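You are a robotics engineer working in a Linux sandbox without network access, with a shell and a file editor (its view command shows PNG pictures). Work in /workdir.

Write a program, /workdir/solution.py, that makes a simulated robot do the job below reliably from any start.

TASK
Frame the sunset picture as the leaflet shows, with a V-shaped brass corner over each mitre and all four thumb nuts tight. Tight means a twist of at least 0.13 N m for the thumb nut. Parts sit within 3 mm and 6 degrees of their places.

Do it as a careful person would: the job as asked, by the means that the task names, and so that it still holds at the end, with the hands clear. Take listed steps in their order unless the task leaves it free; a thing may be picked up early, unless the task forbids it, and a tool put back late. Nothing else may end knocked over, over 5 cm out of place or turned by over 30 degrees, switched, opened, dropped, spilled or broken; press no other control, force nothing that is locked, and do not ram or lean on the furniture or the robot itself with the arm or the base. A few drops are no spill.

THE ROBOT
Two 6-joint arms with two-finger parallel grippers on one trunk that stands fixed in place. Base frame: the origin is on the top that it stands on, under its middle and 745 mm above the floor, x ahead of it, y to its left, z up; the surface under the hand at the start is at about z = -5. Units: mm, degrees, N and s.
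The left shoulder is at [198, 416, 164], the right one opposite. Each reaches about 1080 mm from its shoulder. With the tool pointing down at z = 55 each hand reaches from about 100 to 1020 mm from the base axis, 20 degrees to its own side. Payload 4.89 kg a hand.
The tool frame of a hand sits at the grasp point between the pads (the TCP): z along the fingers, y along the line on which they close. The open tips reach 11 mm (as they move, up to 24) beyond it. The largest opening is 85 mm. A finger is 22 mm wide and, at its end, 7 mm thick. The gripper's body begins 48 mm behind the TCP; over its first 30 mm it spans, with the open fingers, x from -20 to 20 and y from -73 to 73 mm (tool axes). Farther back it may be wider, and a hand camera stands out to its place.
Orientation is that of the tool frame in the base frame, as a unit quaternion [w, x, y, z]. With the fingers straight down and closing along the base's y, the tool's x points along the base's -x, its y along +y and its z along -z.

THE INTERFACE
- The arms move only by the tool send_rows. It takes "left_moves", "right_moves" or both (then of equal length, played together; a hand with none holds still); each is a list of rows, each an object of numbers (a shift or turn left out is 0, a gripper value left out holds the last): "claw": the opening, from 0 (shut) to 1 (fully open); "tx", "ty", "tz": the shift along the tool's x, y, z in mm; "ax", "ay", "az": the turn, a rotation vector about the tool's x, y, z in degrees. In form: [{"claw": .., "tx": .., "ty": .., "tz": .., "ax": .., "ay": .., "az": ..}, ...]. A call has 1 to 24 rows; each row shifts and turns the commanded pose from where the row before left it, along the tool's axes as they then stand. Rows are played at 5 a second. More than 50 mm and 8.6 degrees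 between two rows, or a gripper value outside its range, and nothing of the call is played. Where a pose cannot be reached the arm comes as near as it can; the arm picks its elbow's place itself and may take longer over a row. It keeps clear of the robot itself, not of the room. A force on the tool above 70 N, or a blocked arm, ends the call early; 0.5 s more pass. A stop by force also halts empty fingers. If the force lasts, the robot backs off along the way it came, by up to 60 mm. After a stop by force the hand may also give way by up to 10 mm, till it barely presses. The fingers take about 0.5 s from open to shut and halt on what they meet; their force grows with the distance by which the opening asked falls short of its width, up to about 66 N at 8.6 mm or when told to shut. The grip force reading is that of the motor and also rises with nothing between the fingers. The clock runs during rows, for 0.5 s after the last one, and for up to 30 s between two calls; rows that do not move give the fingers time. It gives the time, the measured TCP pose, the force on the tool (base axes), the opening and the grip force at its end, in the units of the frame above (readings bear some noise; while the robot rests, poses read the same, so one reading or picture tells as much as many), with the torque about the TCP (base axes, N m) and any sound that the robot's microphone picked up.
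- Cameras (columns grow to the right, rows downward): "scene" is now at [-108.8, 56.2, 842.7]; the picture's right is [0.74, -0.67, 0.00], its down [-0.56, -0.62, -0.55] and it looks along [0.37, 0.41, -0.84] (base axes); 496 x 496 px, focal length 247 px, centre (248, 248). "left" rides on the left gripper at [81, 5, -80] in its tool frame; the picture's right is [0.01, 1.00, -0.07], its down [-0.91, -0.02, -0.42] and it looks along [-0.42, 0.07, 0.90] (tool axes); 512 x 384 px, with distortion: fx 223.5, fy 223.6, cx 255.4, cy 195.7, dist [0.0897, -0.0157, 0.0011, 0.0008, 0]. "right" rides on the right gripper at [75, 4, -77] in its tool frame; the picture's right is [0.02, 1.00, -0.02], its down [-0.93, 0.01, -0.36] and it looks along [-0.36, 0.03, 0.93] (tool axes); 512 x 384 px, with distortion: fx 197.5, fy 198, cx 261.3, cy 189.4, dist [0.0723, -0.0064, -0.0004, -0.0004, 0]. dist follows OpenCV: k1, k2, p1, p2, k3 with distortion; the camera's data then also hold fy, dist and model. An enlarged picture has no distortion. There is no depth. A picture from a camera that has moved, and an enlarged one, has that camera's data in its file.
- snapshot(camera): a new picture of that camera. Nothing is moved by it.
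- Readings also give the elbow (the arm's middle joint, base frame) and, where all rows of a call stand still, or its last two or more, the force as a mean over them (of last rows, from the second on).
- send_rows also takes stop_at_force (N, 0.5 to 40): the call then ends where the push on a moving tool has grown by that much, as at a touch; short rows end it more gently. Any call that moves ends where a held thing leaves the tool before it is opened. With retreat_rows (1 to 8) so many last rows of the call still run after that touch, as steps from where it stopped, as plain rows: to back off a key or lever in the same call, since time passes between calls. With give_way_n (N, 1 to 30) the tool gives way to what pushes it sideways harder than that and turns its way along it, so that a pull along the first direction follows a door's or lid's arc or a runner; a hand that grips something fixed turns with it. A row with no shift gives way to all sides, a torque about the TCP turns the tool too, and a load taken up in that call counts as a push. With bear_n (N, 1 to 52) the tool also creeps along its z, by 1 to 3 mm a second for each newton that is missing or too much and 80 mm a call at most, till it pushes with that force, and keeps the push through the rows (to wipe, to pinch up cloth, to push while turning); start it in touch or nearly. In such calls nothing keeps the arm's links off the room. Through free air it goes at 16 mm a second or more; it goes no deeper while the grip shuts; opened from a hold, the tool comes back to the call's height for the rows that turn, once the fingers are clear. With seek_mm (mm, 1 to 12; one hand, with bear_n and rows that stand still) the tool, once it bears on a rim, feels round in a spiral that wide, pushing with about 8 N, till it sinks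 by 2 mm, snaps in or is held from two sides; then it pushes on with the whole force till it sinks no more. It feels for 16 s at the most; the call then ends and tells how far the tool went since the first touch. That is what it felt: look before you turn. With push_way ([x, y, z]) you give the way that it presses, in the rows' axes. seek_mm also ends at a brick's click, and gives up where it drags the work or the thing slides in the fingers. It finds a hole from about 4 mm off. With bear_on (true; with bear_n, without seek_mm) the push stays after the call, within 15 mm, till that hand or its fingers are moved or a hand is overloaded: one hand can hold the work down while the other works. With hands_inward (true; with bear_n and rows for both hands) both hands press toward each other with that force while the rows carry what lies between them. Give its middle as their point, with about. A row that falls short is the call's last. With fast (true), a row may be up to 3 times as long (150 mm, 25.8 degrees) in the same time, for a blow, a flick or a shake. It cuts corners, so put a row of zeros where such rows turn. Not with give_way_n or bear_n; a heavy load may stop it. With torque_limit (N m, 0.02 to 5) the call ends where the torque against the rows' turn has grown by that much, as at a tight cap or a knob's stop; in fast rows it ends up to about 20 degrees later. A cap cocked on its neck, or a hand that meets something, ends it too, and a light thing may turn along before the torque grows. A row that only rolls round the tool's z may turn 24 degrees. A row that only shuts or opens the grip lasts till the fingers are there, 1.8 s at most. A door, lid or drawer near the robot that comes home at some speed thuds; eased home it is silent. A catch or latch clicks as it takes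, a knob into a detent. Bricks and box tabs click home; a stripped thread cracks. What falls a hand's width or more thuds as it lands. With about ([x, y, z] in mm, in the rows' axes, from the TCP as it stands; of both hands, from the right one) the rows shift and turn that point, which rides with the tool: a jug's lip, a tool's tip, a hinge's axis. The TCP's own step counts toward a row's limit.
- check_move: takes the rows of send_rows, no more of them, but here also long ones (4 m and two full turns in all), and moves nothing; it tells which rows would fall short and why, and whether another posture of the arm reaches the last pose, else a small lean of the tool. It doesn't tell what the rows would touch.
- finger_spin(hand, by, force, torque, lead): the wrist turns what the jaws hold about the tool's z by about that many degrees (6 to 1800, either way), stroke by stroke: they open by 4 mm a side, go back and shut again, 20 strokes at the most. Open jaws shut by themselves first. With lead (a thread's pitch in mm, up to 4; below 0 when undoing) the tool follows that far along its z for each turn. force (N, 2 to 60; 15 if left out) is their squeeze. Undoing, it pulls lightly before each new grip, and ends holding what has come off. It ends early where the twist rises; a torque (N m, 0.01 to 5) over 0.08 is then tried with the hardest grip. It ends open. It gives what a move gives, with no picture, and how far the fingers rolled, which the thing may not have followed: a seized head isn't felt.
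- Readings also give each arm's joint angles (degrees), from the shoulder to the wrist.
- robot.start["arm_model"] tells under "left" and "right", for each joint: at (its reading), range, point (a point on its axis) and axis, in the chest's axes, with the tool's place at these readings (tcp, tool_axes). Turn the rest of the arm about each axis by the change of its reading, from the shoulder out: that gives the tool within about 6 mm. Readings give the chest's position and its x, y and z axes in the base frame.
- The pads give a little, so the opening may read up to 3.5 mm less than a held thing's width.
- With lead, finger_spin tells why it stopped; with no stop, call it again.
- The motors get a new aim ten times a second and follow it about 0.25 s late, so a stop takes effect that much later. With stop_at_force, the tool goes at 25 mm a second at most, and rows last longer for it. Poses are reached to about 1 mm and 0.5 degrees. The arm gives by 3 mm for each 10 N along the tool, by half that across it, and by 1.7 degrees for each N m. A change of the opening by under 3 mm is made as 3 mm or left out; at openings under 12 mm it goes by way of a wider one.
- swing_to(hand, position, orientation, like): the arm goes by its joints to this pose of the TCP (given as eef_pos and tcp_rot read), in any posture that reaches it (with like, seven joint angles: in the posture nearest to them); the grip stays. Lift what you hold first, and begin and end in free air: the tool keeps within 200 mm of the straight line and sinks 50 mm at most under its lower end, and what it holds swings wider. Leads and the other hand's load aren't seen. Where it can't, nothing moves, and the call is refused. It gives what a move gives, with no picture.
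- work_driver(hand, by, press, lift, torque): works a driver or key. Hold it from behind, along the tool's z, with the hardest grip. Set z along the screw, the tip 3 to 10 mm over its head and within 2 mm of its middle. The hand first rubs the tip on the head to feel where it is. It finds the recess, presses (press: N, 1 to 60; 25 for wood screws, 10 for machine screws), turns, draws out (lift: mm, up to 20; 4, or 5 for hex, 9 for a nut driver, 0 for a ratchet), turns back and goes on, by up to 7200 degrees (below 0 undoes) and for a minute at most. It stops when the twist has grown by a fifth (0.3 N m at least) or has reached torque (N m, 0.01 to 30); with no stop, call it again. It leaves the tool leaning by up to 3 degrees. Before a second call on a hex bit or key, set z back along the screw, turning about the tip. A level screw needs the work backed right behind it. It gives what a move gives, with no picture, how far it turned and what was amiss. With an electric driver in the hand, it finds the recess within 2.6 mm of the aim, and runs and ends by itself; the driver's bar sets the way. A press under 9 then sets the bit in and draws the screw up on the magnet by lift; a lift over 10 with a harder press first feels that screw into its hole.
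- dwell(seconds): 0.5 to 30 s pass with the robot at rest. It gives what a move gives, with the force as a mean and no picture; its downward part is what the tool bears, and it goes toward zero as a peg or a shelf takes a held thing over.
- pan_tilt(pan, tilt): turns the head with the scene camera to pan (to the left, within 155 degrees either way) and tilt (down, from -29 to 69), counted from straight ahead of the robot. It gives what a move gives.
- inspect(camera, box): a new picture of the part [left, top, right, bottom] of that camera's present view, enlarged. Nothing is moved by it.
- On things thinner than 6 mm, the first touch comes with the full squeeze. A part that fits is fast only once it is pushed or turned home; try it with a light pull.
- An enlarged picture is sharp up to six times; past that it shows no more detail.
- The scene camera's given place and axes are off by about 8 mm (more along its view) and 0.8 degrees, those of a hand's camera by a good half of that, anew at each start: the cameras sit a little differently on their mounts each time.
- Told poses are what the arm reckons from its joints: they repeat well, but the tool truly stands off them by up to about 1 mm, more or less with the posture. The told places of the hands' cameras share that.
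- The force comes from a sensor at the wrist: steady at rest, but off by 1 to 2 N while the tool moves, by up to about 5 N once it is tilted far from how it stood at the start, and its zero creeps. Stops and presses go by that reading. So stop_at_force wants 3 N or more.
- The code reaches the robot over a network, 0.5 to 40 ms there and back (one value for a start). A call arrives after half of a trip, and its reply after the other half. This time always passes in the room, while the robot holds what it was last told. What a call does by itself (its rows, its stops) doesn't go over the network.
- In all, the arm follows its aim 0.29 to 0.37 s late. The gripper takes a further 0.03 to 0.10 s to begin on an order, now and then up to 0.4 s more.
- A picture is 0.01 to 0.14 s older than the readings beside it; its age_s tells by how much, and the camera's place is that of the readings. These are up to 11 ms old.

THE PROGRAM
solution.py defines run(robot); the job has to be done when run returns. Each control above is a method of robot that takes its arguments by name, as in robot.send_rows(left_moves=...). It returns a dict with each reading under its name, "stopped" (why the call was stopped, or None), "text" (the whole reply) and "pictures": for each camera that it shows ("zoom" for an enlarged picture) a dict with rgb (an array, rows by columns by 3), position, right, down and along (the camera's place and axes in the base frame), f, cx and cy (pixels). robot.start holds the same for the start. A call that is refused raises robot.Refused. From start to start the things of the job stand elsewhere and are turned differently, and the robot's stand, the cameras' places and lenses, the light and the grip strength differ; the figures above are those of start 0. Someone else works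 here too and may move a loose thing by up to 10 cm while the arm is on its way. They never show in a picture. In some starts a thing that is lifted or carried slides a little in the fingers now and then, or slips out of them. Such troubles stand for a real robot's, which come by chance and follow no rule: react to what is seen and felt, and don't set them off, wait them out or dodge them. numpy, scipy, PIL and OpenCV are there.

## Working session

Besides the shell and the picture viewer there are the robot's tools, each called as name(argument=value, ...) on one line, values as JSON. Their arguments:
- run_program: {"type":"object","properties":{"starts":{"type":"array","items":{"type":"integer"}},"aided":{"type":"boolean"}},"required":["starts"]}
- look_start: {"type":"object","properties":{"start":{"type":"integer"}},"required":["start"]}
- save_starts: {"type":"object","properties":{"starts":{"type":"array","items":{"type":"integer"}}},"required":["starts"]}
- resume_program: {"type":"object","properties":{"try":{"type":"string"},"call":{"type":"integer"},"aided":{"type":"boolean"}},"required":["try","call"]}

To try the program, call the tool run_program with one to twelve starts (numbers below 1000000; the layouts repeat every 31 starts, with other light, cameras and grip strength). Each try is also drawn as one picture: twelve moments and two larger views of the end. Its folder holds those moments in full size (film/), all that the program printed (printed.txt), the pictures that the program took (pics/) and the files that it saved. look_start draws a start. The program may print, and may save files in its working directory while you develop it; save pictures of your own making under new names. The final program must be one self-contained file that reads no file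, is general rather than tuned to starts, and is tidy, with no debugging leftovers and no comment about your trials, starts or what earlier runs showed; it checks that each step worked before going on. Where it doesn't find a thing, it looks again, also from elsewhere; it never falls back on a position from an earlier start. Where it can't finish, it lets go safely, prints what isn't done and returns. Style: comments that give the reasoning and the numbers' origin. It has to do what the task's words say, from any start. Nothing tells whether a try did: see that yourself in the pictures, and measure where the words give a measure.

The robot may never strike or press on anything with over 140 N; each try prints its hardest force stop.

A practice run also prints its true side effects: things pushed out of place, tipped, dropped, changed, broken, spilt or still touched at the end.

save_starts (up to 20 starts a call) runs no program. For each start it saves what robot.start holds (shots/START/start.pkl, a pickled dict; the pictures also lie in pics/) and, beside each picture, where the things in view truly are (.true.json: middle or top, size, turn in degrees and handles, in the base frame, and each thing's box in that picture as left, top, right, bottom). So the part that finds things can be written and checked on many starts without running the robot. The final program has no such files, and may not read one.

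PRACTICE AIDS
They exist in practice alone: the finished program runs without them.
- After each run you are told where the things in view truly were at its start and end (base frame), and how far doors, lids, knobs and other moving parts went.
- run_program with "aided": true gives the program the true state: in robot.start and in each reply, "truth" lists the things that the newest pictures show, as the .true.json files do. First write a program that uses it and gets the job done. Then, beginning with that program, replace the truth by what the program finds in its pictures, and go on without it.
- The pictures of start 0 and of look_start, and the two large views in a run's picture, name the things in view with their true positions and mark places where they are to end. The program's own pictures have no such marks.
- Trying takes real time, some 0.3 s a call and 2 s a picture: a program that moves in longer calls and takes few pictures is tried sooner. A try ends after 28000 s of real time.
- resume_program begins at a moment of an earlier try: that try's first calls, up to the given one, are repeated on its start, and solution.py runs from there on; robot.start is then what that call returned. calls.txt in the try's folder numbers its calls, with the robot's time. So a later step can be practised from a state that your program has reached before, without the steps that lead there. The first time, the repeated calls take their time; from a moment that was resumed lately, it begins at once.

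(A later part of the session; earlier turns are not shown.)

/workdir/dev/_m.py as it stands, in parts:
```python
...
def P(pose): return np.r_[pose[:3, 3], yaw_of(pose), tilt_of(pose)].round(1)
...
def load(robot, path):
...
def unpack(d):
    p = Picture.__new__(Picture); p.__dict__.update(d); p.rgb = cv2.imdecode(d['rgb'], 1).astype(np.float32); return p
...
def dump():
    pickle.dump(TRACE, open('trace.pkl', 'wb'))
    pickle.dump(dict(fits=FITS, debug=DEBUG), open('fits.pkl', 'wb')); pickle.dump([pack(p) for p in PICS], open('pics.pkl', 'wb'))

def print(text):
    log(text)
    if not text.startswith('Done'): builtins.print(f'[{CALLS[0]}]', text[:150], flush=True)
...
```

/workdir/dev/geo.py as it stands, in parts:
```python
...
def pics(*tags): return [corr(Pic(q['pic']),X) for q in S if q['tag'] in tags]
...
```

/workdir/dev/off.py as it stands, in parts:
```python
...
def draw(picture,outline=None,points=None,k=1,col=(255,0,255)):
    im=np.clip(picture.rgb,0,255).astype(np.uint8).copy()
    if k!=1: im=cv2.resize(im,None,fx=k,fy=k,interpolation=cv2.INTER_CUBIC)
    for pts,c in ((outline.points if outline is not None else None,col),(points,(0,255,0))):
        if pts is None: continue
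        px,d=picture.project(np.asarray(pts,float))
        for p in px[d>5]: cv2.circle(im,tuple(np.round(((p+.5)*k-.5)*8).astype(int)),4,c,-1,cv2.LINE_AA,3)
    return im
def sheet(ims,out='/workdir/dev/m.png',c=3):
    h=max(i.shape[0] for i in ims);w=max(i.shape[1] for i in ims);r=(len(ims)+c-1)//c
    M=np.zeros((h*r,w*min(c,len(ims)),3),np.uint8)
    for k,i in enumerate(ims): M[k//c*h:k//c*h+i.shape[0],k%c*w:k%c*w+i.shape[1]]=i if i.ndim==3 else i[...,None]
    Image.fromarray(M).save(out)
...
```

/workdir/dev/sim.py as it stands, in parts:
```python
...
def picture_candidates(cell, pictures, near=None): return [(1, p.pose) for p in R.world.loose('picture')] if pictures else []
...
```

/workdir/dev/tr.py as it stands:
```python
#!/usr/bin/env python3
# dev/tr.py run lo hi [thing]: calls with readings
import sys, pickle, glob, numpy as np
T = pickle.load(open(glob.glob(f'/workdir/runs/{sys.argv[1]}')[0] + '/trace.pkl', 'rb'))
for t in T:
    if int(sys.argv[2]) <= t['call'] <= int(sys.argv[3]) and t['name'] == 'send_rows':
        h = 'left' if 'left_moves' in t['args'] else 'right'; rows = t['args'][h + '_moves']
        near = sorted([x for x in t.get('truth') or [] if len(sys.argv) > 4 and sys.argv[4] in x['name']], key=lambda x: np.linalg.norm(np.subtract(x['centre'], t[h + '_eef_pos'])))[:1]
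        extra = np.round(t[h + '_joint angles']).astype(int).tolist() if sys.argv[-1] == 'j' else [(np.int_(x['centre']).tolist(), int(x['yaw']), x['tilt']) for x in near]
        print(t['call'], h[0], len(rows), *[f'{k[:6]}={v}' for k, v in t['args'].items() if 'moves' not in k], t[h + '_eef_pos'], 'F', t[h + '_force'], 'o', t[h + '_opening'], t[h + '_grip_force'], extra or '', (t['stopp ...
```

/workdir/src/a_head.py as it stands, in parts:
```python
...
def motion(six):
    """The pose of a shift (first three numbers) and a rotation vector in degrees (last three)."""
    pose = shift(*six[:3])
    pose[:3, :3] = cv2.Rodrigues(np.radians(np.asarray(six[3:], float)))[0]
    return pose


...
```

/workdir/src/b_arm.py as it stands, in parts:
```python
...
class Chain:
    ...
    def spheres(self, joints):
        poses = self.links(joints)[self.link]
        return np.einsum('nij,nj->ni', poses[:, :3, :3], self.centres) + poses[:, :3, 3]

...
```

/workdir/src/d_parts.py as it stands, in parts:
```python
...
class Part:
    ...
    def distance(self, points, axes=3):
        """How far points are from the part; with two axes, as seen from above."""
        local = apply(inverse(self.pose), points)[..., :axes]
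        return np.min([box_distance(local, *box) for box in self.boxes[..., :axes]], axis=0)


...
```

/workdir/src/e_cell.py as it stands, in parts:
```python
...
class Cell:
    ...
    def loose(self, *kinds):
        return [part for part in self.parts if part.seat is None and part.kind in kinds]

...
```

run_program(starts=[124,130,132,134,135,137,145,147,148,149,153,154], aided=true)

```text
start 124: the program ran to its end; ended at 584 s after 379 calls; force stops 0; side effects: none; picture: runs/034_start124/film.png
truly, at the start (base frame, mm): frame back panel middle [211.0, 660.0, 21.0], turned 88.0 degrees; sunset picture middle [259.0, 1066.0, 80.0], turned -178.0 degrees; black spacer middle [193.0, 929.0, 4.0], turned -80.0 degrees; cream window mount middle [367.0, 912.0, 9.0], turned -83.0 degrees; clear pane middle [257.0, 1113.0, 80.0], turned -178.0 degrees; long frame rail middle [309.0, 315.0, 7.0], turned -177.0 degrees; short frame rail middle [282.0, 366.0, 7.0], turned 6.0 degrees; long frame rail middle [316.0, 440.0, 7.0], turned 14.0 degrees; short frame rail middle [269.0, 488.0, 7.0], turned -174.0 degrees; brass corner middle [245.0, 212.0, 10.0], turned -75.0 degrees; brass corner middle [318.0, 231.0, 10.0], turned -74.0 degrees; brass corner middle [393.0, 258.0, 10.0], turned 91.0 degrees; brass corner middle [471.0, 276.0, 10.0], turned 104.0 degrees; thumb nut middle [436.0, 702.0, 2.0], turned 47.0 degrees; thumb nut middle [356.0, 710.0, 2.0], turned -148.0 degrees; thumb nut middle [340.0, 595.0, 2.0], turned -86.0 degrees
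truly, at the end (base frame, mm): frame back panel middle [211.0, 660.0, 21.0], turned 88.0 degrees; sunset picture middle [211.0, 660.0, 11.0], turned -93.0 degrees; black spacer middle [211.0, 661.0, 15.0], turned 88.0 degrees; cream window mount middle [211.0, 661.0, 19.0], turned 88.0 degrees; clear pane middle [211.0, 660.0, 22.0], turned 87.0 degrees; long frame rail middle [248.0, 289.0, 7.0], turned -177.0 degrees; short frame rail middle [298.0, 683.0, 21.0], turned 88.0 degrees; long frame rail middle [126.0, 663.0, 21.0], turned -92.0 degrees; short frame rail middle [215.0, 771.0, 21.0], turned 178.0 degrees; brass corner middle [245.0, 212.0, 10.0], turned -75.0 degrees; brass corner middle [318.0, 231.0, 10.0], turned -74.0 degrees; brass corner middle [393.0, 258.0, 10.0], turned 91.0 degrees; brass corner middle [471.0, 276.0, 10.0], turned 104.0 degrees; thumb nut middle [356.0, 710.0, 2.0], turned -148.0 degrees; thumb nut middle [340.0, 595.0, 2.0], turned -86.0 degrees; thumb nut middle [377.0, 777.0, 2.0], turned -45.0 degrees
truly, parts that move: light switch rocker turns from -7 (shut) to 7 (open) degrees: 7 at the start, 7 to 7 on the way, 7 at the end
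[61] Trouble with the picture: the picture is not where it seemed to be.
[206] Trouble with a long rail: the fingers met something beside the long rail.
[292] Trouble with a short rail: the short rail has shifted in the fingers.
[339] Trouble with a short rail: the short rail cannot be brought to a seat.
[356] Trouble with a short rail: the short rail cannot be brought to a seat.
[374] Trouble with a short rail: the short rail cannot be brought to a seat.
[375] NOT DONE from step 9
end step 9 sim 584 real 747

start 130: the program ran to its end; ended at 405 s after 232 calls; force stops 0; side effects: none; picture: runs/034_start130/film.png
truly, at the start (base frame, mm): frame back panel middle [264.0, 324.0, 20.0], turned -82.0 degrees; sunset picture middle [283.0, 695.0, 73.0], turned 3.0 degrees; black spacer middle [227.0, 564.0, 11.0], turned -88.0 degrees; cream window mount middle [399.0, 559.0, 10.0], turned -76.0 degrees; clear pane middle [281.0, 737.0, 73.0], turned 3.0 degrees; long frame rail middle [258.0, 133.0, 7.0], turned -2.0 degrees; short frame rail middle [320.0, -71.0, 7.0], turned -172.0 degrees; long frame rail middle [288.0, 25.0, 7.0], turned 11.0 degrees; short frame rail middle [119.0, -31.0, 7.0], turned 117.0 degrees; brass corner middle [231.0, -138.0, 11.0], turned -89.0 degrees; brass corner middle [318.0, -137.0, 11.0], turned -83.0 degrees; brass corner middle [401.0, -134.0, 11.0], turned -84.0 degrees; brass corner middle [484.0, -135.0, 11.0], turned 80.0 degrees; thumb nut middle [453.0, 389.0, 4.0], turned -114.0 degrees; thumb nut middle [455.0, 201.0, 4.0], turned -111.0 degrees; thumb nut middle [483.0, 35.0, 4.0], turned -179.0 degrees
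truly, at the end (base frame, mm): frame back panel middle [266.0, 326.0, 20.0], turned -81.0 degrees; sunset picture middle [367.0, 341.0, 24.0], turned -81.0 degrees; black spacer middle [230.0, 565.0, 11.0], turned -88.0 degrees; cream window mount middle [399.0, 559.0, 10.0], turned -76.0 degrees; clear pane middle [281.0, 737.0, 73.0], turned 3.0 degrees; long frame rail middle [258.0, 133.0, 7.0], turned -2.0 degrees; short frame rail middle [320.0, -71.0, 7.0], turned -172.0 degrees; long frame rail middle [288.0, 25.0, 7.0], turned 11.0 degrees; short frame rail middle [119.0, -31.0, 7.0], turned 117.0 degrees; brass corner middle [231.0, -138.0, 11.0], turned -89.0 degrees; brass corner middle [318.0, -137.0, 11.0], turned -83.0 degrees; brass corner middle [401.0, -134.0, 11.0], turned -84.0 degrees; brass corner middle [484.0, -135.0, 11.0], turned 80.0 degrees; thumb nut middle [453.0, 389.0, 4.0], turned -114.0 degrees; thumb nut middle [455.0, 201.0, 4.0], turned -111.0 degrees; thumb nut middle [483.0, 35.0, 4.0], turned -179.0 degrees
[83] Trouble with the picture: the picture does not lie flat.
[123] Trouble with the spacer: the spacer does not go down.
[175] Trouble with the spacer: the spacer does not go down.
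[222] Trouble with the spacer: the spacer does not go down.
[227] NOT DONE from step 3
end step 3 sim 405 real 541

start 132: the program ran to its end; ended at 986 s after 614 calls; force stops 0; side effects: none; picture: runs/034_start132/film.png
truly, at the start (base frame, mm): frame back panel middle [255.0, 203.0, 20.0], turned -6.0 degrees; sunset picture middle [294.0, 630.0, 77.0], turned -177.0 degrees; black spacer middle [248.0, 508.0, 9.0], turned -86.0 degrees; cream window mount middle [448.0, 502.0, 8.0], turned -82.0 degrees; clear pane middle [292.0, 675.0, 77.0], turned -177.0 degrees; long frame rail middle [335.0, -142.0, 6.0], turned 13.0 degrees; short frame rail middle [365.0, -4.0, 6.0], turned -176.0 degrees; long frame rail middle [377.0, -53.0, 6.0], turned 4.0 degrees; short frame rail middle [331.0, 58.0, 6.0], turned 16.0 degrees; brass corner middle [129.0, -244.0, 9.0], turned 118.0 degrees; brass corner middle [211.0, -236.0, 9.0], turned -80.0 degrees; brass corner middle [286.0, -226.0, 9.0], turned -82.0 degrees; brass corner middle [370.0, -213.0, 9.0], turned 122.0 degrees; thumb nut middle [465.0, 164.0, 2.0], turned -69.0 degrees; thumb nut middle [426.0, 276.0, 2.0], turned 138.0 degrees; thumb nut middle [500.0, 48.0, 2.0], turned 161.0 degrees
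truly, at the end (base frame, mm): frame back panel middle [248.0, 195.0, 20.0], turned -10.0 degrees; sunset picture middle [248.0, 195.0, 10.0], turned 170.0 degrees; cream window mount middle [248.0, 195.0, 18.0], turned -10.0 degrees; clear pane middle [248.0, 195.0, 21.0], turned 170.0 degrees; long frame rail middle [262.0, 276.0, 20.0], turned 170.0 degrees; short frame rail middle [143.0, 214.0, 20.0], turned -100.0 degrees; long frame rail middle [234.0, 115.0, 20.0], turned -10.0 degrees; short frame rail middle [352.0, 177.0, 20.0], turned 80.0 degrees; brass corner middle [153.0, 150.0, 33.0], turned -11.0 degrees; brass corner middle [321.0, 120.0, 33.0], turned 80.0 degrees; brass corner middle [174.0, 270.0, 33.0], turned -100.0 degrees; brass corner middle [343.0, 240.0, 33.0], turned 169.0 degrees; thumb nut middle [465.0, 164.0, 2.0], turned -69.0 degrees; thumb nut middle [364.0, 254.0, 41.0], turned 125.0 degrees; thumb nut middle [160.0, 291.0, 46.0], turned -122.0 degrees; thumb nut middle [401.0, 130.0, 2.0], turned -16.0 degrees
[231] Trouble with a long rail: the fingers met something beside the long rail.
[598] Trouble with a thumb nut: neither hand can turn this nut.
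[601] Trouble with a thumb nut: neither hand can turn this nut.
[604] Trouble letting go: the right arm: a pose is out of reach.
[607] Trouble letting go: the right arm: a pose is out of reach.
[607] Trouble with a thumb nut: neither hand can turn this nut.
[610] Trouble letting go: the right arm: a pose is out of reach.
[613] Trouble letting go: the right arm: a pose is out of reach.
[613] NOT DONE from step 16
)
    ~~~~~~~~~~~^^^^^^^^^^^^^^^^^^^^^^^^^^^^^^^^^^^^^^^^^^^^^^^^^^
  File "solution.py", line 854, in travel
    arm.play(poses, opening)
    ~~~~~~~~^^^^^^^^^^^^^^^^
  File "solution.py", line 282, in play
    if any(self.send(rows[i:i + 24], **options) for i in range(0, len(rows), 24)):
       ~~~^^^^^^^^^^^^^^^^^^^^^^^^^^^^^^^^^^^^^^^^^^^^^^^^^^^^^^^^^^^^^^^^^^^^^^^
  File "solution.py", line 282, in <genexpr>
    if any(self.send(rows[i:i + 24], **options) for i in range(0, len(rows), 24)):
           ~~~~~~~~~^^^^^^^^^^^^^^^^^^^^^^^^^^^
  File "solution.py", line 273, in send
    raise Trouble(f'the {self.name} arm: {stopped}')
<run_path>.Trouble: the right arm: a pose is out of reach

end step 16 sim 986 real 1348

start 134: the program ran to its end; ended at 134 s after 76 calls; force stops 0; side effects: fr picture is still touched; picture: runs/034_start134/film.png
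truly, at the start (base frame, mm): frame back panel middle [284.0, 9.0, 23.0], turned -90.0 degrees; sunset picture middle [264.0, 431.0, 76.0], turned 2.0 degrees; black spacer middle [291.0, 292.0, 14.0], turned -93.0 degrees; cream window mount middle [466.0, 284.0, 13.0], turned -93.0 degrees; long frame rail middle [305.0, -145.0, 10.0], turned 10.0 degrees; short frame rail middle [39.0, -266.0, 10.0], turned -170.0 degrees; long frame rail middle [275.0, -314.0, 10.0], turned 7.0 degrees; short frame rail middle [291.0, -227.0, 10.0], turned 4.0 degrees; brass corner middle [307.0, -408.0, 13.0], turned 92.0 degrees; brass corner middle [378.0, -438.0, 13.0], turned 92.0 degrees; brass corner middle [450.0, -475.0, 13.0], turned -109.0 degrees; thumb nut middle [433.0, 95.0, 6.0], turned 12.0 degrees; thumb nut middle [436.0, -43.0, 6.0], turned -72.0 degrees; framing leaflet middle [591.0, -41.0, 129.0], turned -87.0 degrees; corner rest middle [343.0, -431.0, 5.0], turned -112.0 degrees; folded orange t-shirt middle [266.0, -676.0, 29.0]
truly, at the end (base frame, mm): frame back panel middle [284.0, 9.0, 23.0], turned -90.0 degrees; black spacer middle [291.0, 292.0, 14.0], turned -93.0 degrees; cream window mount middle [466.0, 284.0, 13.0], turned -93.0 degrees; long frame rail middle [305.0, -145.0, 10.0], turned 10.0 degrees; short frame rail middle [39.0, -266.0, 10.0], turned -170.0 degrees; long frame rail middle [275.0, -314.0, 10.0], turned 7.0 degrees; short frame rail middle [291.0, -227.0, 10.0], turned 4.0 degrees; brass corner middle [233.0, -386.0, 13.0], turned 62.0 degrees; brass corner middle [307.0, -408.0, 13.0], turned 92.0 degrees; brass corner middle [378.0, -438.0, 13.0], turned 92.0 degrees; brass corner middle [450.0, -475.0, 13.0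], turned -109.0 degrees; thumb nut middle [433.0, 95.0, 6.0], turned 12.0 degrees; thumb nut middle [141.0, -8.0, 6.0], turned -18.0 degrees; door lever middle [697.0, 714.0, 280.0], turned to -0.0 degrees (shut 0.0, open 40.0)
truly, parts that move: door lever turns from 0 (shut) to 40 (open) degrees: -0 at the start, -0 to -0 on the way, -0 at the end
[56] Trouble with the picture: the left arm: stopped in row 12 (left hand): the arm was blocked (upper arm on something outside); the commanded pose is now
[61] Trouble with the picture: the left arm: stopped in row 12 (left hand): the arm was blocked (upper arm on something outside); the commanded pose is now
[66] Trouble with the picture: the left arm: stopped in row 12 (left hand): the arm was blocked (upper arm on something outside); the commanded pose is now
[67] NOT DONE from step 1
[71] Trouble with taking the hands clear: the left arm: stopped in row 19 (left hand): the arm was blocked (upper arm on something outside); the commanded 
[73] Trouble with taking the hands clear: the left arm: stopped in row 1 (left hand): the arm was blocked (upper arm on something outside); the commanded p
[75] Trouble with taking the hands clear: the left arm: stopped in row 1 (left hand): the arm was blocked (upper arm on something outside); the commanded p
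end step 1 sim 134 real 196

start 135: the program ran to its end; ended at 1143 s after 755 calls; force stops 0; side effects: none; picture: runs/034_start135/film.png
truly, at the start (base frame, mm): frame back panel middle [319.0, 588.0, 17.0], turned -14.0 degrees; black spacer middle [389.0, 831.0, 1.0], turned -99.0 degrees; cream window mount middle [551.0, 841.0, 5.0], turned -96.0 degrees; long frame rail middle [293.0, 426.0, 4.0], turned 8.0 degrees; short frame rail middle [309.0, 300.0, 4.0], turned -23.0 degrees; long frame rail middle [369.0, 347.0, 4.0], turned -16.0 degrees; short frame rail middle [69.0, 215.0, 4.0], turned 100.0 degrees; brass corner middle [285.0, 204.0, 7.0], turned 80.0 degrees; brass corner middle [365.0, 178.0, 7.0], turned -122.0 degrees; brass corner middle [449.0, 158.0, 7.0], turned -82.0 degrees; brass corner middle [535.0, 135.0, 7.0], turned -113.0 degrees; thumb nut middle [474.0, 511.0, -1.0], turned -100.0 degrees; thumb nut middle [508.0, 598.0, -1.0], turned 131.0 degrees; thumb nut middle [435.0, 235.0, -1.0], turned -160.0 degrees; thumb nut middle [208.0, 248.0, -1.0], turned -99.0 degrees; framing leaflet middle [663.0, 474.0, 128.0], turned -96.0 degrees
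truly, at the end (base frame, mm): frame back panel middle [328.0, 627.0, 17.0], turned -37.0 degrees; sunset picture middle [328.0, 627.0, 8.0], turned -37.0 degrees; cream window mount middle [327.0, 627.0, 16.0], turned 143.0 degrees; clear pane middle [327.0, 627.0, 19.0], turned 143.0 degrees; long frame rail middle [278.0, 563.0, 17.0], turned -38.0 degrees; short frame rail middle [412.0, 563.0, 17.0], turned 53.0 degrees; long frame rail middle [377.0, 692.0, 17.0], turned 143.0 degrees; short frame rail middle [244.0, 691.0, 17.0], turned -127.0 degrees; brass corner middle [360.0, 527.0, 30.0], turned 53.0 degrees; brass corner middle [224.0, 630.0, 30.0], turned -37.0 degrees; brass corner middle [433.0, 623.0, 30.0], turned 143.0 degrees; brass corner middle [297.0, 727.0, 30.0], turned -128.0 degrees; thumb nut middle [293.0, 751.0, 38.0], turned 100.0 degrees; thumb nut middle [362.0, 503.0, 38.0], turned -28.0 degrees; thumb nut middle [457.0, 626.0, 38.0], turned 47.0 degrees; thumb nut middle [199.0, 627.0, 38.0], turned 103.0 degrees
truly, parts that move: door lever turns from 0 (shut) to 40 (open) degrees: -0 at the start, -0 to -0 on the way, -0 at the end
end step 18 sim 1144 real 2052

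start 137: the program ran to its end; ended at 483 s after 261 calls; force stops 0; side effects: none; picture: runs/034_start137/film.png
truly, at the start (base frame, mm): frame back panel middle [292.0, 380.0, 16.0], turned -93.0 degrees; sunset picture middle [312.0, 823.0, 72.0], turned -1.0 degrees; black spacer middle [312.0, 699.0, 6.0], turned -89.0 degrees; cream window mount middle [491.0, 662.0, 5.0], turned -105.0 degrees; clear pane middle [312.0, 867.0, 72.0], turned -1.0 degrees; long frame rail middle [330.0, 191.0, 3.0], turned 2.0 degrees; short frame rail middle [32.0, 218.0, 3.0], turned 81.0 degrees; long frame rail middle [353.0, 133.0, 3.0], turned 177.0 degrees; short frame rail middle [306.0, 90.0, 3.0], turned -6.0 degrees; brass corner middle [112.0, -9.0, 7.0], turned -94.0 degrees; brass corner middle [188.0, -10.0, 7.0], turned -93.0 degrees; brass corner middle [261.0, -9.0, 7.0], turned 66.0 degrees; brass corner middle [347.0, -10.0, 7.0], turned 63.0 degrees; thumb nut middle [476.0, 495.0, -1.0], turned -54.0 degrees; thumb nut middle [423.0, 462.0, -1.0], turned 115.0 degrees; thumb nut middle [485.0, 333.0, -1.0], turned 174.0 degrees
truly, at the end (base frame, mm): frame back panel middle [292.0, 380.0, 16.0], turned -93.0 degrees; sunset picture middle [292.0, 380.0, 7.0], turned -93.0 degrees; cream window mount middle [292.0, 379.0, 15.0], turned 87.0 degrees; clear pane middle [292.0, 380.0, 18.0], turned -93.0 degrees; long frame rail middle [330.0, 191.0, 3.0], turned 2.0 degrees; short frame rail middle [32.0, 218.0, 3.0], turned 81.0 degrees; long frame rail middle [353.0, 133.0, 3.0], turned 177.0 degrees; short frame rail middle [306.0, 90.0, 3.0], turned -6.0 degrees; brass corner middle [112.0, -9.0, 7.0], turned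 -94.0 degrees; brass corner middle [188.0, -10.0, 7.0], turned -93.0 degrees; brass corner middle [261.0, -9.0, 7.0], turned 66.0 degrees; brass corner middle [347.0, -10.0, 7.0], turned 63.0 degrees; thumb nut middle [476.0, 495.0, -1.0], turned -54.0 degrees; thumb nut middle [423.0, 462.0, -1.0], turned 115.0 degrees; thumb nut middle [485.0, 333.0, -1.0], turned 174.0 degrees; thumb nut middle [434.0, 320.0, -1.0], turned 54.0 degrees
[194] Trouble with a long rail: the right camera could not be measured against the panel.
[223] Trouble with a long rail: the right camera could not be measured against the panel.
[252] Trouble with a long rail: the right camera could not be measured against the panel.
[255] NOT DONE from step 6
end step 6 sim 483 real 572

start 145: the program ran to its end; ended at 1306 s after 827 calls; force stops 0; side effects: none; picture: runs/034_start145/film.png
truly, at the start (base frame, mm): frame back panel middle [347.0, 299.0, 22.0], turned -86.0 degrees; sunset picture middle [326.0, 764.0, 80.0], turned 1.0 degrees; black spacer middle [307.0, 554.0, 10.0], turned -87.0 degrees; cream window mount middle [489.0, 581.0, 9.0], turned -82.0 degrees; clear pane middle [327.0, 719.0, 80.0], turned 1.0 degrees; long frame rail middle [249.0, 1.0, 9.0], turned 8.0 degrees; short frame rail middle [341.0, 127.0, 9.0], turned -174.0 degrees; long frame rail middle [157.0, -168.0, 9.0], turned 67.0 degrees; short frame rail middle [353.0, 67.0, 9.0], turned -6.0 degrees; brass corner middle [346.0, -88.0, 11.0], turned 78.0 degrees; brass corner middle [438.0, -89.0, 11.0], turned -89.0 degrees; brass corner middle [515.0, -87.0, 11.0], turned -108.0 degrees; brass corner middle [603.0, -79.0, 11.0], turned -81.0 degrees; thumb nut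 middle [484.0, 261.0, 4.0], turned -168.0 degrees; thumb nut middle [497.0, 371.0, 4.0], turned -100.0 degrees; corner rest middle [481.0, -86.0, 3.0], turned -88.0 degrees
truly, at the end (base frame, mm): frame back panel middle [345.0, 302.0, 22.0], turned -105.0 degrees; sunset picture middle [345.0, 302.0, 13.0], turned -105.0 degrees; cream window mount middle [345.0, 302.0, 21.0], turned 75.0 degrees; clear pane middle [345.0, 302.0, 24.0], turned -105.0 degrees; long frame rail middle [265.0, 323.0, 22.0], turned -105.0 degrees; short frame rail middle [316.0, 198.0, 22.0], turned -15.0 degrees; long frame rail middle [425.0, 281.0, 22.0], turned 75.0 degrees; short frame rail middle [373.0, 407.0, 22.0], turned 165.0 degrees; brass corner middle [263.0, 234.0, 35.0], turned -15.0 degrees; brass corner middle [308.0, 403.0, 35.0], turned -105.0 degrees; brass corner middle [427.0, 370.0, 35.0], turned 165.0 degrees; brass corner middle [382.0, 202.0, 35.0], turned 75.0 degrees; thumb nut middle [449.0, 383.0, 44.0], turned 61.0 degrees; thumb nut middle [296.0, 424.0, 44.0], turned -147.0 degrees; thumb nut middle [395.0, 180.0, 44.0], turned 128.0 degrees; thumb nut middle [241.0, 221.0, 44.0], turned 83.0 degrees
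truly, parts that move: light switch rocker turns from -7 (shut) to 7 (open) degrees: 7 at the start, 7 to 7 on the way, 7 at the end; door lever turns from 0 (shut) to 40 (open) degrees: -0 at the start, -0 to -0 on the way, -0 at the end
[323] Trouble with bringing the studs within reach: the back panel is not where it was.
[706] Trouble with a thumb nut: the right arm: a pose is out of reach.
[717] Trouble with a thumb nut: the nut has moved.
end step 18 sim 1306 real 2219

start 147: the program ran to its end; ended at 2797 s after 2219 calls; force stops 0; side effects: none; picture: runs/034_start147/film.png
truly, at the start (base frame, mm): frame back panel middle [330.0, 78.0, 23.0], turned -85.0 degrees; sunset picture middle [337.0, 497.0, 78.0], turned -4.0 degrees; black spacer middle [266.0, 336.0, 8.0], turned -88.0 degrees; cream window mount middle [462.0, 354.0, 12.0], turned -87.0 degrees; long frame rail middle [350.0, -81.0, 10.0], turned 8.0 degrees; short frame rail middle [279.0, -200.0, 10.0], turned -7.0 degrees; long frame rail middle [11.0, -214.0, 10.0], turned 53.0 degrees; short frame rail middle [280.0, -248.0, 10.0], turned -5.0 degrees; brass corner middle [267.0, -353.0, 13.0], turned -87.0 degrees; brass corner middle [351.0, -352.0, 13.0], turned -93.0 degrees; brass corner middle [426.0, -349.0, 13.0], turned 71.0 degrees; thumb nut middle [486.0, 34.0, 6.0], turned -98.0 degrees; thumb nut middle [478.0, 155.0, 6.0], turned 127.0 degrees; framing leaflet middle [615.0, -36.0, 135.0], turned -94.0 degrees; mount rest middle [379.0, 353.0, 5.0], turned -84.0 degrees
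truly, at the end (base frame, mm): frame back panel middle [327.0, 71.0, 23.0], turned -89.0 degrees; sunset picture middle [327.0, 70.0, 14.0], turned 91.0 degrees; cream window mount middle [327.0, 71.0, 22.0], turned -89.0 degrees; clear pane middle [327.0, 71.0, 25.0], turned -89.0 degrees; long frame rail middle [248.0, 69.0, 23.0], turned -89.0 degrees; short frame rail middle [329.0, -32.0, 23.0], turned 1.0 degrees; long frame rail middle [406.0, 72.0, 23.0], turned 91.0 degrees; short frame rail middle [325.0, 173.0, 23.0], turned -179.0 degrees; brass corner middle [384.0, 154.0, 36.0], turned -179.0 degrees; brass corner middle [270.0, -14.0, 36.0], turned 1.0 degrees; brass corner middle [266.0, 152.0, 35.0], turned -88.0 degrees; brass corner middle [388.0, -10.0, 36.0], turned 91.0 degrees; thumb nut middle [405.0, -27.0, 44.0], turned -92.0 degrees; thumb nut middle [254.0, -31.0, 44.0], turned 125.0 degrees; thumb nut middle [400.0, 172.0, 44.0], turned 15.0 degrees
truly, parts that move: light switch rocker turns from -7 (shut) to 7 (open) degrees: 7 at the start, 7 to 7 on the way, 7 at the end
[249] Trouble with a short rail: the short rail has moved.
end step 18 sim 2797 real 7038

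start 148: the program ran to its end; ended at 284 s after 141 calls; force stops 0; side effects: none; picture: runs/034_start148/film.png
truly, at the start (base frame, mm): frame back panel middle [304.0, 164.0, 26.0], turned -85.0 degrees; sunset picture middle [285.0, 586.0, 87.0], turned 4.0 degrees; black spacer middle [234.0, 440.0, 9.0], turned -89.0 degrees; cream window mount middle [422.0, 441.0, 13.0], turned -88.0 degrees; long frame rail middle [337.0, 1.0, 12.0], turned 2.0 degrees; short frame rail middle [290.0, -116.0, 12.0], turned -3.0 degrees; long frame rail middle [352.0, -43.0, 12.0], turned 3.0 degrees; short frame rail middle [511.0, -136.0, 12.0], turned -180.0 degrees; brass corner middle [387.0, -226.0, 15.0], turned -106.0 degrees; brass corner middle [464.0, -226.0, 15.0], turned 73.0 degrees; brass corner middle [543.0, -237.0, 15.0], turned -89.0 degrees; brass corner middle [612.0, -240.0, 15.0], turned 57.0 degrees; thumb nut middle [447.0, 290.0, 7.0], turned -67.0 degrees; thumb nut middle [479.0, 89.0, 7.0], turned -120.0 degrees; thumb nut middle [503.0, 34.0, 7.0], turned 71.0 degrees; framing leaflet middle [633.0, 114.0, 128.0], turned -85.0 degrees
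truly, at the end (base frame, mm): frame back panel middle [305.0, 165.0, 26.0], turned -85.0 degrees; sunset picture middle [337.0, 167.0, 33.0], turned -85.0 degrees; black spacer middle [234.0, 440.0, 9.0], turned -89.0 degrees; cream window mount middle [422.0, 441.0, 13.0], turned -88.0 degrees; clear pane middle [327.0, 167.0, 34.0], turned 95.0 degrees; long frame rail middle [337.0, 1.0, 12.0], turned 2.0 degrees; short frame rail middle [290.0, -116.0, 12.0], turned -3.0 degrees; long frame rail middle [352.0, -43.0, 12.0], turned 3.0 degrees; short frame rail middle [511.0, -136.0, 12.0], turned -180.0 degrees; brass corner middle [387.0, -226.0, 15.0], turned -106.0 degrees; brass corner middle [464.0, -226.0, 15.0], turned 73.0 degrees; brass corner middle [543.0, -237.0, 15.0], turned -89.0 degrees; brass corner middle [612.0, -240.0, 15.0], turned 57.0 degrees; thumb nut middle [447.0, 290.0, 7.0], turned -67.0 degrees; thumb nut middle [479.0, 89.0, 7.0], turned -120.0 degrees; thumb nut middle [503.0, 34.0, 7.0], turned 71.0 degrees
[67] Trouble with the picture: the left arm: stopped in row 6 (left hand): the held thing left the tool; the commanded pose is now the measured one.
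[122] Trouble with the picture: the picture does not lie flat.
[133] Trouble with the picture: the picture does not lie flat.
[136] NOT DONE from step 1
end step 1 sim 284 real 413

start 149: the program ran to its end; ended at 1169 s after 737 calls; force stops 0; side effects: none; picture: runs/034_start149/film.png
truly, at the start (base frame, mm): frame back panel middle [232.0, -16.0, 24.0], turned -93.0 degrees; sunset picture middle [303.0, 415.0, 81.0], turned 180.0 degrees; black spacer middle [241.0, 271.0, 13.0], turned -87.0 degrees; cream window mount middle [421.0, 260.0, 12.0], turned -98.0 degrees; long frame rail middle [313.0, -176.0, 10.0], turned 6.0 degrees; short frame rail middle [405.0, -310.0, 10.0], turned 15.0 degrees; long frame rail middle [371.0, -223.0, 10.0], turned 3.0 degrees; short frame rail middle [6.0, -170.0, 10.0], turned -93.0 degrees; brass corner middle [263.0, -400.0, 13.0], turned 76.0 degrees; brass corner middle [339.0, -396.0, 13.0], turned 71.0 degrees; brass corner middle [416.0, -406.0, 13.0], turned 68.0 degrees; thumb nut middle [457.0, 76.0, 6.0], turned 15.0 degrees; thumb nut middle [450.0, -117.0, 6.0], turned -2.0 degrees; thumb nut middle [517.0, 214.0, 6.0], turned 78.0 degrees; framing leaflet middle [616.0, -75.0, 129.0], turned -92.0 degrees; corner rest middle [304.0, -401.0, 5.0], turned -93.0 degrees
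truly, at the end (base frame, mm): frame back panel middle [229.0, -15.0, 24.0], turned -93.0 degrees; sunset picture middle [229.0, -15.0, 15.0], turned -93.0 degrees; cream window mount middle [229.0, -15.0, 23.0], turned -93.0 degrees; clear pane middle [229.0, -15.0, 26.0], turned 87.0 degrees; long frame rail middle [311.0, -20.0, 24.0], turned 87.0 degrees; short frame rail middle [223.0, -122.0, 24.0], turned -3.0 degrees; long frame rail middle [147.0, -11.0, 24.0], turned -93.0 degrees; short frame rail middle [235.0, 91.0, 24.0], turned 177.0 degrees; brass corner middle [163.0, -98.0, 37.0], turned -3.0 degrees; brass corner middle [173.0, 75.0, 37.0], turned -93.0 degrees; brass corner middle [286.0, -104.0, 37.0], turned 87.0 degrees; brass corner middle [295.0, 68.0, 37.0], turned 177.0 degrees; thumb nut middle [145.0, -115.0, 46.0], turned 27.0 degrees; thumb nut middle [156.0, 93.0, 46.0], turned 64.0 degrees
truly, parts that move: light switch rocker turns from -7 (shut) to 7 (open) degrees: 7 at the start, 7 to 7 on the way, 7 at the end; door lever turns from 0 (shut) to 40 (open) degrees: -0 at the start, -0 to -0 on the way, -0 at the end
end step 18 sim 1169 real 1909

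start 153: the program ran to its end; ended at 1279 s after 807 calls; force stops 0; side effects: none; picture: runs/034_start153/film.png
truly, at the start (base frame, mm): frame back panel middle [242.0, 21.0, 21.0], turned 173.0 degrees; sunset picture middle [379.0, 432.0, 77.0], turned 173.0 degrees; black spacer middle [457.0, 275.0, 11.0], turned 80.0 degrees; cream window mount middle [287.0, 273.0, 10.0], turned 94.0 degrees; long frame rail middle [461.0, -493.0, 8.0], turned -22.0 degrees; short frame rail middle [334.0, -177.0, 8.0], turned 2.0 degrees; long frame rail middle [315.0, -311.0, 8.0], turned 171.0 degrees; short frame rail middle [311.0, -241.0, 8.0], turned 179.0 degrees; brass corner middle [244.0, -377.0, 10.0], turned -93.0 degrees; brass corner middle [329.0, -388.0, 10.0], turned -95.0 degrees; brass corner middle [403.0, -402.0, 10.0], turned -81.0 degrees; thumb nut middle [436.0, 19.0, 4.0], turned 106.0 degrees; thumb nut middle [482.0, 88.0, 4.0], turned 103.0 degrees; thumb nut middle [423.0, 55.0, 4.0], turned 45.0 degrees; light switch rocker middle [765.0, 246.0, 450.0], turned to 7.0 degrees (shut -7.0, open 7.0); framing leaflet middle [633.0, -109.0, 129.0], turned -97.0 degrees
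truly, at the end (base frame, mm): frame back panel middle [295.0, 18.0, 21.0], turned 138.0 degrees; sunset picture middle [296.0, 18.0, 12.0], turned 138.0 degrees; cream window mount middle [295.0, 18.0, 20.0], turned -42.0 degrees; clear pane middle [295.0, 18.0, 22.0], turned 138.0 degrees; long frame rail middle [241.0, -42.0, 21.0], turned -42.0 degrees; short frame rail middle [217.0, 88.0, 21.0], turned -132.0 degrees; long frame rail middle [349.0, 77.0, 21.0], turned 138.0 degrees; short frame rail middle [372.0, -52.0, 21.0], turned 48.0 degrees; brass corner middle [193.0, 30.0, 34.0], turned -42.0 degrees; brass corner middle [318.0, -83.0, 34.0], turned 48.0 degrees; brass corner middle [272.0, 118.0, 34.0], turned -133.0 degrees; brass corner middle [398.0, 6.0, 34.0], turned 138.0 degrees; thumb nut middle [422.0, 7.0, 42.0], turned -99.0 degrees; thumb nut middle [272.0, 143.0, 42.0], turned -105.0 degrees; thumb nut middle [168.0, 29.0, 42.0], turned -178.0 degrees; thumb nut middle [319.0, -107.0, 42.0], turned -50.0 degrees
truly, parts that move: light switch rocker turns from -7 (shut) to 7 (open) degrees: 7 at the start, 7 to 7 on the way, 7 at the end
[625] Trouble with a thumb nut: the nut has moved.
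[636] Trouble with a thumb nut: the nut has moved.
end step 18 sim 1279 real 2200

start 154: the program ran to its end; ended at 648 s after 379 calls; force stops 0; side effects: none; picture: runs/034_start154/film.png
truly, at the start (base frame, mm): frame back panel middle [328.0, 44.0, 22.0], turned -81.0 degrees; sunset picture middle [277.0, 482.0, 78.0], turned 6.0 degrees; black spacer middle [205.0, 278.0, 13.0], turned -90.0 degrees; cream window mount middle [392.0, 315.0, 12.0], turned -100.0 degrees; clear pane middle [282.0, 438.0, 78.0], turned 6.0 degrees; long frame rail middle [371.0, -252.0, 9.0], turned 6.0 degrees; short frame rail middle [354.0, -156.0, 9.0], turned 5.0 degrees; long frame rail middle [410.0, -200.0, 9.0], turned 3.0 degrees; short frame rail middle [423.0, -327.0, 9.0], turned 1.0 degrees; brass corner middle [306.0, -396.0, 12.0], turned -79.0 degrees; brass corner middle [395.0, -400.0, 12.0], turned -83.0 degrees; brass corner middle [474.0, -391.0, 12.0], turned -88.0 degrees; thumb nut middle [451.0, 182.0, 5.0], turned 43.0 degrees; thumb nut middle [479.0, -103.0, 5.0], turned -18.0 degrees; framing leaflet middle [644.0, -9.0, 134.0], turned -84.0 degrees; folded orange t-shirt middle [422.0, -659.0, 28.0]
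truly, at the end (base frame, mm): frame back panel middle [347.0, 27.0, 22.0], turned -82.0 degrees; sunset picture middle [346.0, 27.0, 13.0], turned -82.0 degrees; black spacer middle [347.0, 27.0, 17.0], turned -82.0 degrees; cream window mount middle [347.0, 26.0, 21.0], turned -82.0 degrees; clear pane middle [347.0, 27.0, 23.0], turned 98.0 degrees; long frame rail middle [267.0, 16.0, 22.0], turned -82.0 degrees; short frame rail middle [361.0, -77.0, 22.0], turned 8.0 degrees; long frame rail middle [426.0, 37.0, 22.0], turned 98.0 degrees; short frame rail middle [348.0, -346.0, 5.0], turned -6.0 degrees; brass corner middle [226.0, -404.0, 12.0], turned -79.0 degrees; brass corner middle [306.0, -397.0, 12.0], turned -79.0 degrees; brass corner middle [395.0, -400.0, 12.0], turned -83.0 degrees; brass corner middle [474.0, -391.0, 12.0], turned -88.0 degrees; thumb nut middle [201.0, -34.0, 5.0], turned 125.0 degrees; thumb nut middle [451.0, 182.0, 5.0], turned 43.0 degrees; thumb nut middle [159.0, -149.0, 5.0], turned -176.0 degrees
truly, parts that move: door lever turns from 0 (shut) to 40 (open) degrees: -0 at the start, -0 to -0 on the way, -0 at the end
[63] Trouble with the picture: the left arm: stopped in row 5 (left hand): the held thing left the tool; the commanded pose is now the measured one.
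[269] Trouble with a short rail: the fingers missed the short rail.
[279] Trouble with a short rail: the short rail is not where it seemed to be.
[331] Trouble with a short rail: the short rail is not where it seemed to be.
[353] Trouble with a short rail: the short rail is not where it seemed to be.
[372] Trouble with a short rail: no short rail is in sight.
[373] NOT DONE from step 9
end step 9 sim 648 real 812
```

```bash
cd /workdir
cat > dev/mkthings.py <<'E'
import pickle, glob, sys, numpy as np
for run in sorted(glob.glob(f'/workdir/runs/{sys.argv[1]}*')):
    n = int(run.split('start')[1]) % 31; T = pickle.load(open(run + '/trace.pkl', 'rb')); things = []
    for t in T[:56]:
        for u in t.get('truth') or []:
            if not any(v['name'] == u['name'] and np.linalg.norm(np.subtract(u['centre'], v['centre'])[:2]) < (25 if any(w in u['name'] for w in ('nut', 'corner', 'rail')) else 150) for v in things): things.append(u)
    pickle.dump(things, open(f'/workdir/dev/things_{n}.pkl', 'wb'))
E
python3 dev/mkthings.py 034; python3 dev/ev.py 034 | cut -c1-150; grep -v "seen\|TEXT" runs/034_start130/log.txt | sed -n '6,26p' | cut -c1-170; python3 dev/tr.py 034_start130 62 76 picture | cut -c1-200
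```

```text
034_start124 layout 0 good 5 off ['pane 2/90/180', 'long rail 374/95/0', 'short rail 117/90/0', 'corner 345/73/0'] troubles 6 sim 583.9
034_start130 layout 6 good 0 off ['picture 103/0/22', 'spacer 242/7/0', 'mount 268/5/0', 'pane 416/117/90'] troubles 4 sim 405.3
034_start132 layout 8 good 13 off ['nut 142/14/0', 'nut 28/22/0'] troubles 8 sim 986.3
034_start134 layout 10 good 0 off ['picture 430/119/88', 'spacer 283/3/0', 'mount 330/3/0', 'pane 469/119/90'] troubles 6 sim 133.8
034_start135 layout 11 good 14 off ['pane 3/90/180'] troubles 0 sim 1143.5
034_start137 layout 13 good 4 off ['long rail 187/85/0', 'short rail 265/84/0', 'long rail 247/90/0', 'short rail 187/3/0'] troubles 3 sim 482.7
034_start145 layout 21 good 15 off [] troubles 3 sim 1306.1
034_start147 layout 23 good 14 off ['pane 3/90/180'] troubles 1 sim 2797.4
034_start148 layout 24 good 0 off ['picture 37/0/12', 'spacer 284/4/4', 'mount 300/3/0', 'pane 22/90/168'] troubles 3 sim 284.1
034_start149 layout 25 good 14 off ['pane 3/90/180'] troubles 0 sim 1169.3
034_start153 layout 29 good 15 off [] troubles 2 sim 1279.4
034_start154 layout 30 good 7 off ['short rail 270/14/49', 'corner 317/87/0', 'corner 300/87/0', 'corner 315/91/0'] troubles 6 sim 647.8
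[53 77s] STEP 1 the picture
[59 101s] picture [283.4 696.6  71.7   2.6  90. ] 0.62
[59 101s] printed 29.95 wood -0.95
[59 101s] plans [(15, -1, 0, 1), (15, 1, 0, 1), (12, 1, 15, -1)]
[62 108s] grip picture 2.9 2.78
[66 114s] panel [ 0.17 -0.33  0.01] 0.95
[67 114s] peaks [57.75] [57.72] 2.98 57.72
[70 121s] foot short 0.48
[77 134s] touch picture 13.13
[78 138s] wiggle 0.5 12.93 [-0.4 -0.4  3.9]
[79 142s] wiggle 2.5 12.73 [ 0.4 -2.6  3.7]
[80 145s] wiggle 4.5 12.13 [ 1.  -1.5  2.2]
[81 149s] wiggle 7 10.33 [ 0.8 -3.1  5.1]
[82 153s] wiggle 10 6.53 [ 0.3 -3.8  5.6]
[83 154s] Trouble with the picture: the picture does not lie flat.
[88 163s] touch picture 7.03
[89 166s] wiggle 0.5 6.63 [-0.9 -0.1  3.9]
[90 170s] wiggle 2.5 5.73 [-0.1 -2.6  3.5]
[91 174s] wiggle 4.5 3.43 [-0.1 -2.9  4.8]
[92 177s] wiggle 7 0.03 [ 0.8 -2.   3.4]
[93 179s] Done: the picture.
62 l 1 [249.4, 693.7, 147.4] F [0.4, 0.2, 0.5] o 2.9 44.4 [([283, 695, 73], 2, 90)] 
63 l 5 [249.2, 693.7, 187.3] F [0.7, -0.6, -0.9] o 2.9 44.2 [([283, 695, 112], 2, 90)] 
64 l 15 [323.5, 330.1, 199.3] F [0.3, -0.1, -0.2] o 2.9 44.5 [([328, 296, 125], -82, 90)] 
65 l 1 [323.5, 330.3, 199.3] F [0.8, -0.1, -0.3] o 2.9 44.2 [([328, 296, 125], -82, 90)] 
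68 l 6 [300.7, 363.4, 173.4] F [0.5, -1.3, 0.3] o 2.9 44.5 [([263, 324, 112], -82, 55)] 
69 l 1 [301.4, 363.6, 165.3] F [0.1, -0.8, 0.7] o 2.9 44.3 [([263, 324, 104], -82, 55)] 
70 l 17 stop_a=3 [276.5, 360.4, 128.7] F [1.0, -0.6, 0.9] o 2.9 44.4 [([239, 321, 68], -82, 55)] row 17: the force on the tool changed by as m
71 l 3 [276.6, 360.4, 128.6] F [1.3, -0.7, 0.8] o 38.2 0.3 [([246, 322, 62], -82, 48)] 
72 l 12 [322.7, 366.0, 50.7] F [0.4, -0.7, 1.0] o 38.2 0.0 [([267, 324, 23], -82, 10)] 
73 l 4 stop_a=3 [323.4, 367.2, 42.4] F [0.1, -1.3, 1.6] o 38.2 0.0 [([267, 324, 23], -82, 10)] row 4: the force on the tool changed by as mu
74 l 6 [333.3, 368.2, 43.1] F [-0.1, -0.6, 0.8] o 38.2 0.1 [([267, 324, 23], -82, 10)] 
75 l 2 [362.0, 372.3, 84.8] F [0.5, -1.2, 0.8] o 38.2 0.1 [([267, 324, 23], -82, 10)] 
76 l 6 [271.8, 273.3, 71.8] F [0.7, -0.4, -0.2] o 0.0 39.7 [([267, 324, 23], -82, 10)] 
```

```bash
cd /workdir; grep -v "TEXT" runs/034_start134/log.txt | grep "picture" | head -3 | cut -c1-170; python3 dev/tr.py 034_start134 53 57 j | cut -c1-220; cat > dev/t28.py <<'E'
exec(open('/workdir/dev/off.py').read())
T = pickle.load(open('runs/034_start134/trace.pkl', 'rb')); cell = load(None, 'runs/034_start134/state_1.pkl'); c = cell.left.chain
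print([P(p.pose) for p in cell.loose('picture', 'pane')], c.points[:3].round(), cell.scale)
for t in T:
    if t['call'] in (56, 61, 66, 71, 73):
        j = np.array(t['left_joint angles'])[c.used]; S = c.spheres(j); print(t['call'], j)
        for p in cell.loose('picture', 'pane'): d = p.distance(S) - c.radii; i = d.argmin(); print('   ', round(d[i]), c.link[i], c.radii[i], S[i].round(), end='')
        print([(u['centre'], u['tilt']) for u in t.get('truth') or [] if u['name'] in ('sunset picture', 'clear pane')])
E
python3 dev/t28.py; ls runs/034_start134/film
```

```text
[52 74s]    seen picture [ 259.3  552.6   76.9 -154.3   90. ] 0.45
[52 74s] STEP 1 the picture
[56 99s] Trouble with the picture: the left arm: stopped in row 12 (left hand): the arm was blocked (upper arm on something outside); the commanded pose is now the measur
53 l 13 [322.3, 496.1, 273.2] F [0.4, -0.3, 0.4] o 85.2 0.1 [-43, -29, 0, 120, 82, 93, -17] 
54 l 1 [322.4, 496.0, 273.2] F [0.5, -0.3, 0.2] o 85.2 0.1 [-43, -29, 0, 120, 82, 93, -17] 
56 l 12 [249.5, 589.4, 273.8] F [0.0, -0.1, 0.3] o 85.2 0.0 [-65, -41, 0, 128, 93, 98, -124] row 12: the arm was blocked (upper arm on som
57 l 2 [249.5, 588.4, 274.4] F [-0.2, -0.1, 0.4] o 85.2 0.1 [-64, -41, 0, 128, 93, 98, -123] 
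[array([ 259.3,  552.6,   76.9, -154.3,   90. ]), array([ 277.7,  514.4,   76.9, -154.3,   90. ]), array([ 240.9,  590.9,   76.9, -154.3,   90. ])] [[ 60. 420. 164.]
 [  2. 295. 164.]
 [168. 362. 571.]] 0.943952738157172
56 [ -64.6  -41.2  128.5   92.8   98.4 -123.5]
    71 0 62 [108. 397. 164.]    45 0 62 [155. 375. 164.]    96 0 66 [ 60. 420.  64.][([264.0, 433.0, 76.0], 88), ([263.0, 473.0, 76.0], 90)]
61 [ -64.9  -41.2  128.4   92.7   98.3 -123.9]
    71 0 62 [108. 398. 164.]    44 0 62 [155. 375. 164.]    96 0 66 [ 60. 420.  64.][([264.0, 433.0, 76.0], 88), ([263.0, 473.0, 76.0], 90)]
66 [ -64.6  -41.1  128.3   92.5   98.4 -123.2]
    71 0 62 [108. 397. 164.]    45 0 62 [155. 375. 164.]    96 0 66 [ 60. 420.  64.][([264.0, 433.0, 76.0], 88), ([263.0, 473.0, 76.0], 90)]
71 [-66.1 -27.5  99.9  72.2  90.1 -26.1]
    70 0 62 [108. 399. 164.]    42 0 62 [156. 377. 164.]    96 0 66 [ 60. 420.  64.][([264.0, 433.0, 77.0], 88), ([263.0, 473.0, 76.0], 90)]
73 [-66.2 -26.8  99.3  72.3  90.1 -25.5]
    70 0 62 [108. 399. 164.]    42 0 62 [156. 377. 164.]    96 0 66 [ 60. 420.  64.][([264.0, 433.0, 77.0], 88), ([263.0, 473.0, 76.0], 90)]
00_0s.png
01_10s.png
02_15s.png
03_27s.png
04_39s.png
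05_54s.png
06_60s.png
07_73s.png
08_100s.png
09_116s.png
10_123s.png
11_134s.png
```

```bash
cd /workdir && grep -v "TEXT" runs/034_start124/log.txt | grep "picture" | head -7 | cut -c1-150; cat > dev/t28.py <<'E'
exec(open('/workdir/dev/off.py').read())
ims = []
for n in (134, 124):
    cell = load(None, f'runs/034_start{n}/state_1.pkl'); pics = [unpack(d) for d in pickle.load(open(f'runs/034_start{n}/pics.pkl', 'rb'))]
    sv = pics[3:8]
    for p in sv: p.pose = p.told @ motion(cell.left.camera_error)
    print([p.call for p in sv], [(round(m, 2), P(p)[[0, 1, 3]]) for m, p in picture_candidates(cell, sv)[:4]])
    ims += [draw(pics[0])[56:440], draw(sv[3]), draw(sv[4])]
sheet(ims)
E
python3 dev/t28.py
```

```text
[55 68s]    seen picture [301.2 745.9  80.3  90.8  90. ] 0.51
[55 68s] STEP 1 the picture
[61 92s] Trouble with the picture: the picture is not where it seemed to be.
[78 117s]    seen picture [ 258.1 1064.5   80.3 -178.    90. ] 0.62
[84 136s] picture [ 260.  1066.4   80.3    3.2   90. ] 0.6
[87 146s] grip picture 3.1 3.15
[104 177s] touch picture 0.01
[13, 16, 19, 22, 25] [(np.float64(0.49), array([273.3, 475.6,   5.3])), (np.float64(0.47), array([273.5, 475.9,   4.1])), (np.float64(0.47), array([270.4, 475. ,   5.3])), (np.float64(0.47), array([275.4, 477.1,   3.7]))]
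[16, 19, 22, 25, 28] [(np.float64(0.58), array([ 257.9, 1066.6,    2.2])), (np.float64(0.58), array([ 258. , 1066.5,    2.2])), (np.float64(0.58), array([ 257.9, 1066.7,    2.2])), (np.float64(0.54), array([ 254.9, 1065.8,    0.8]))]
```

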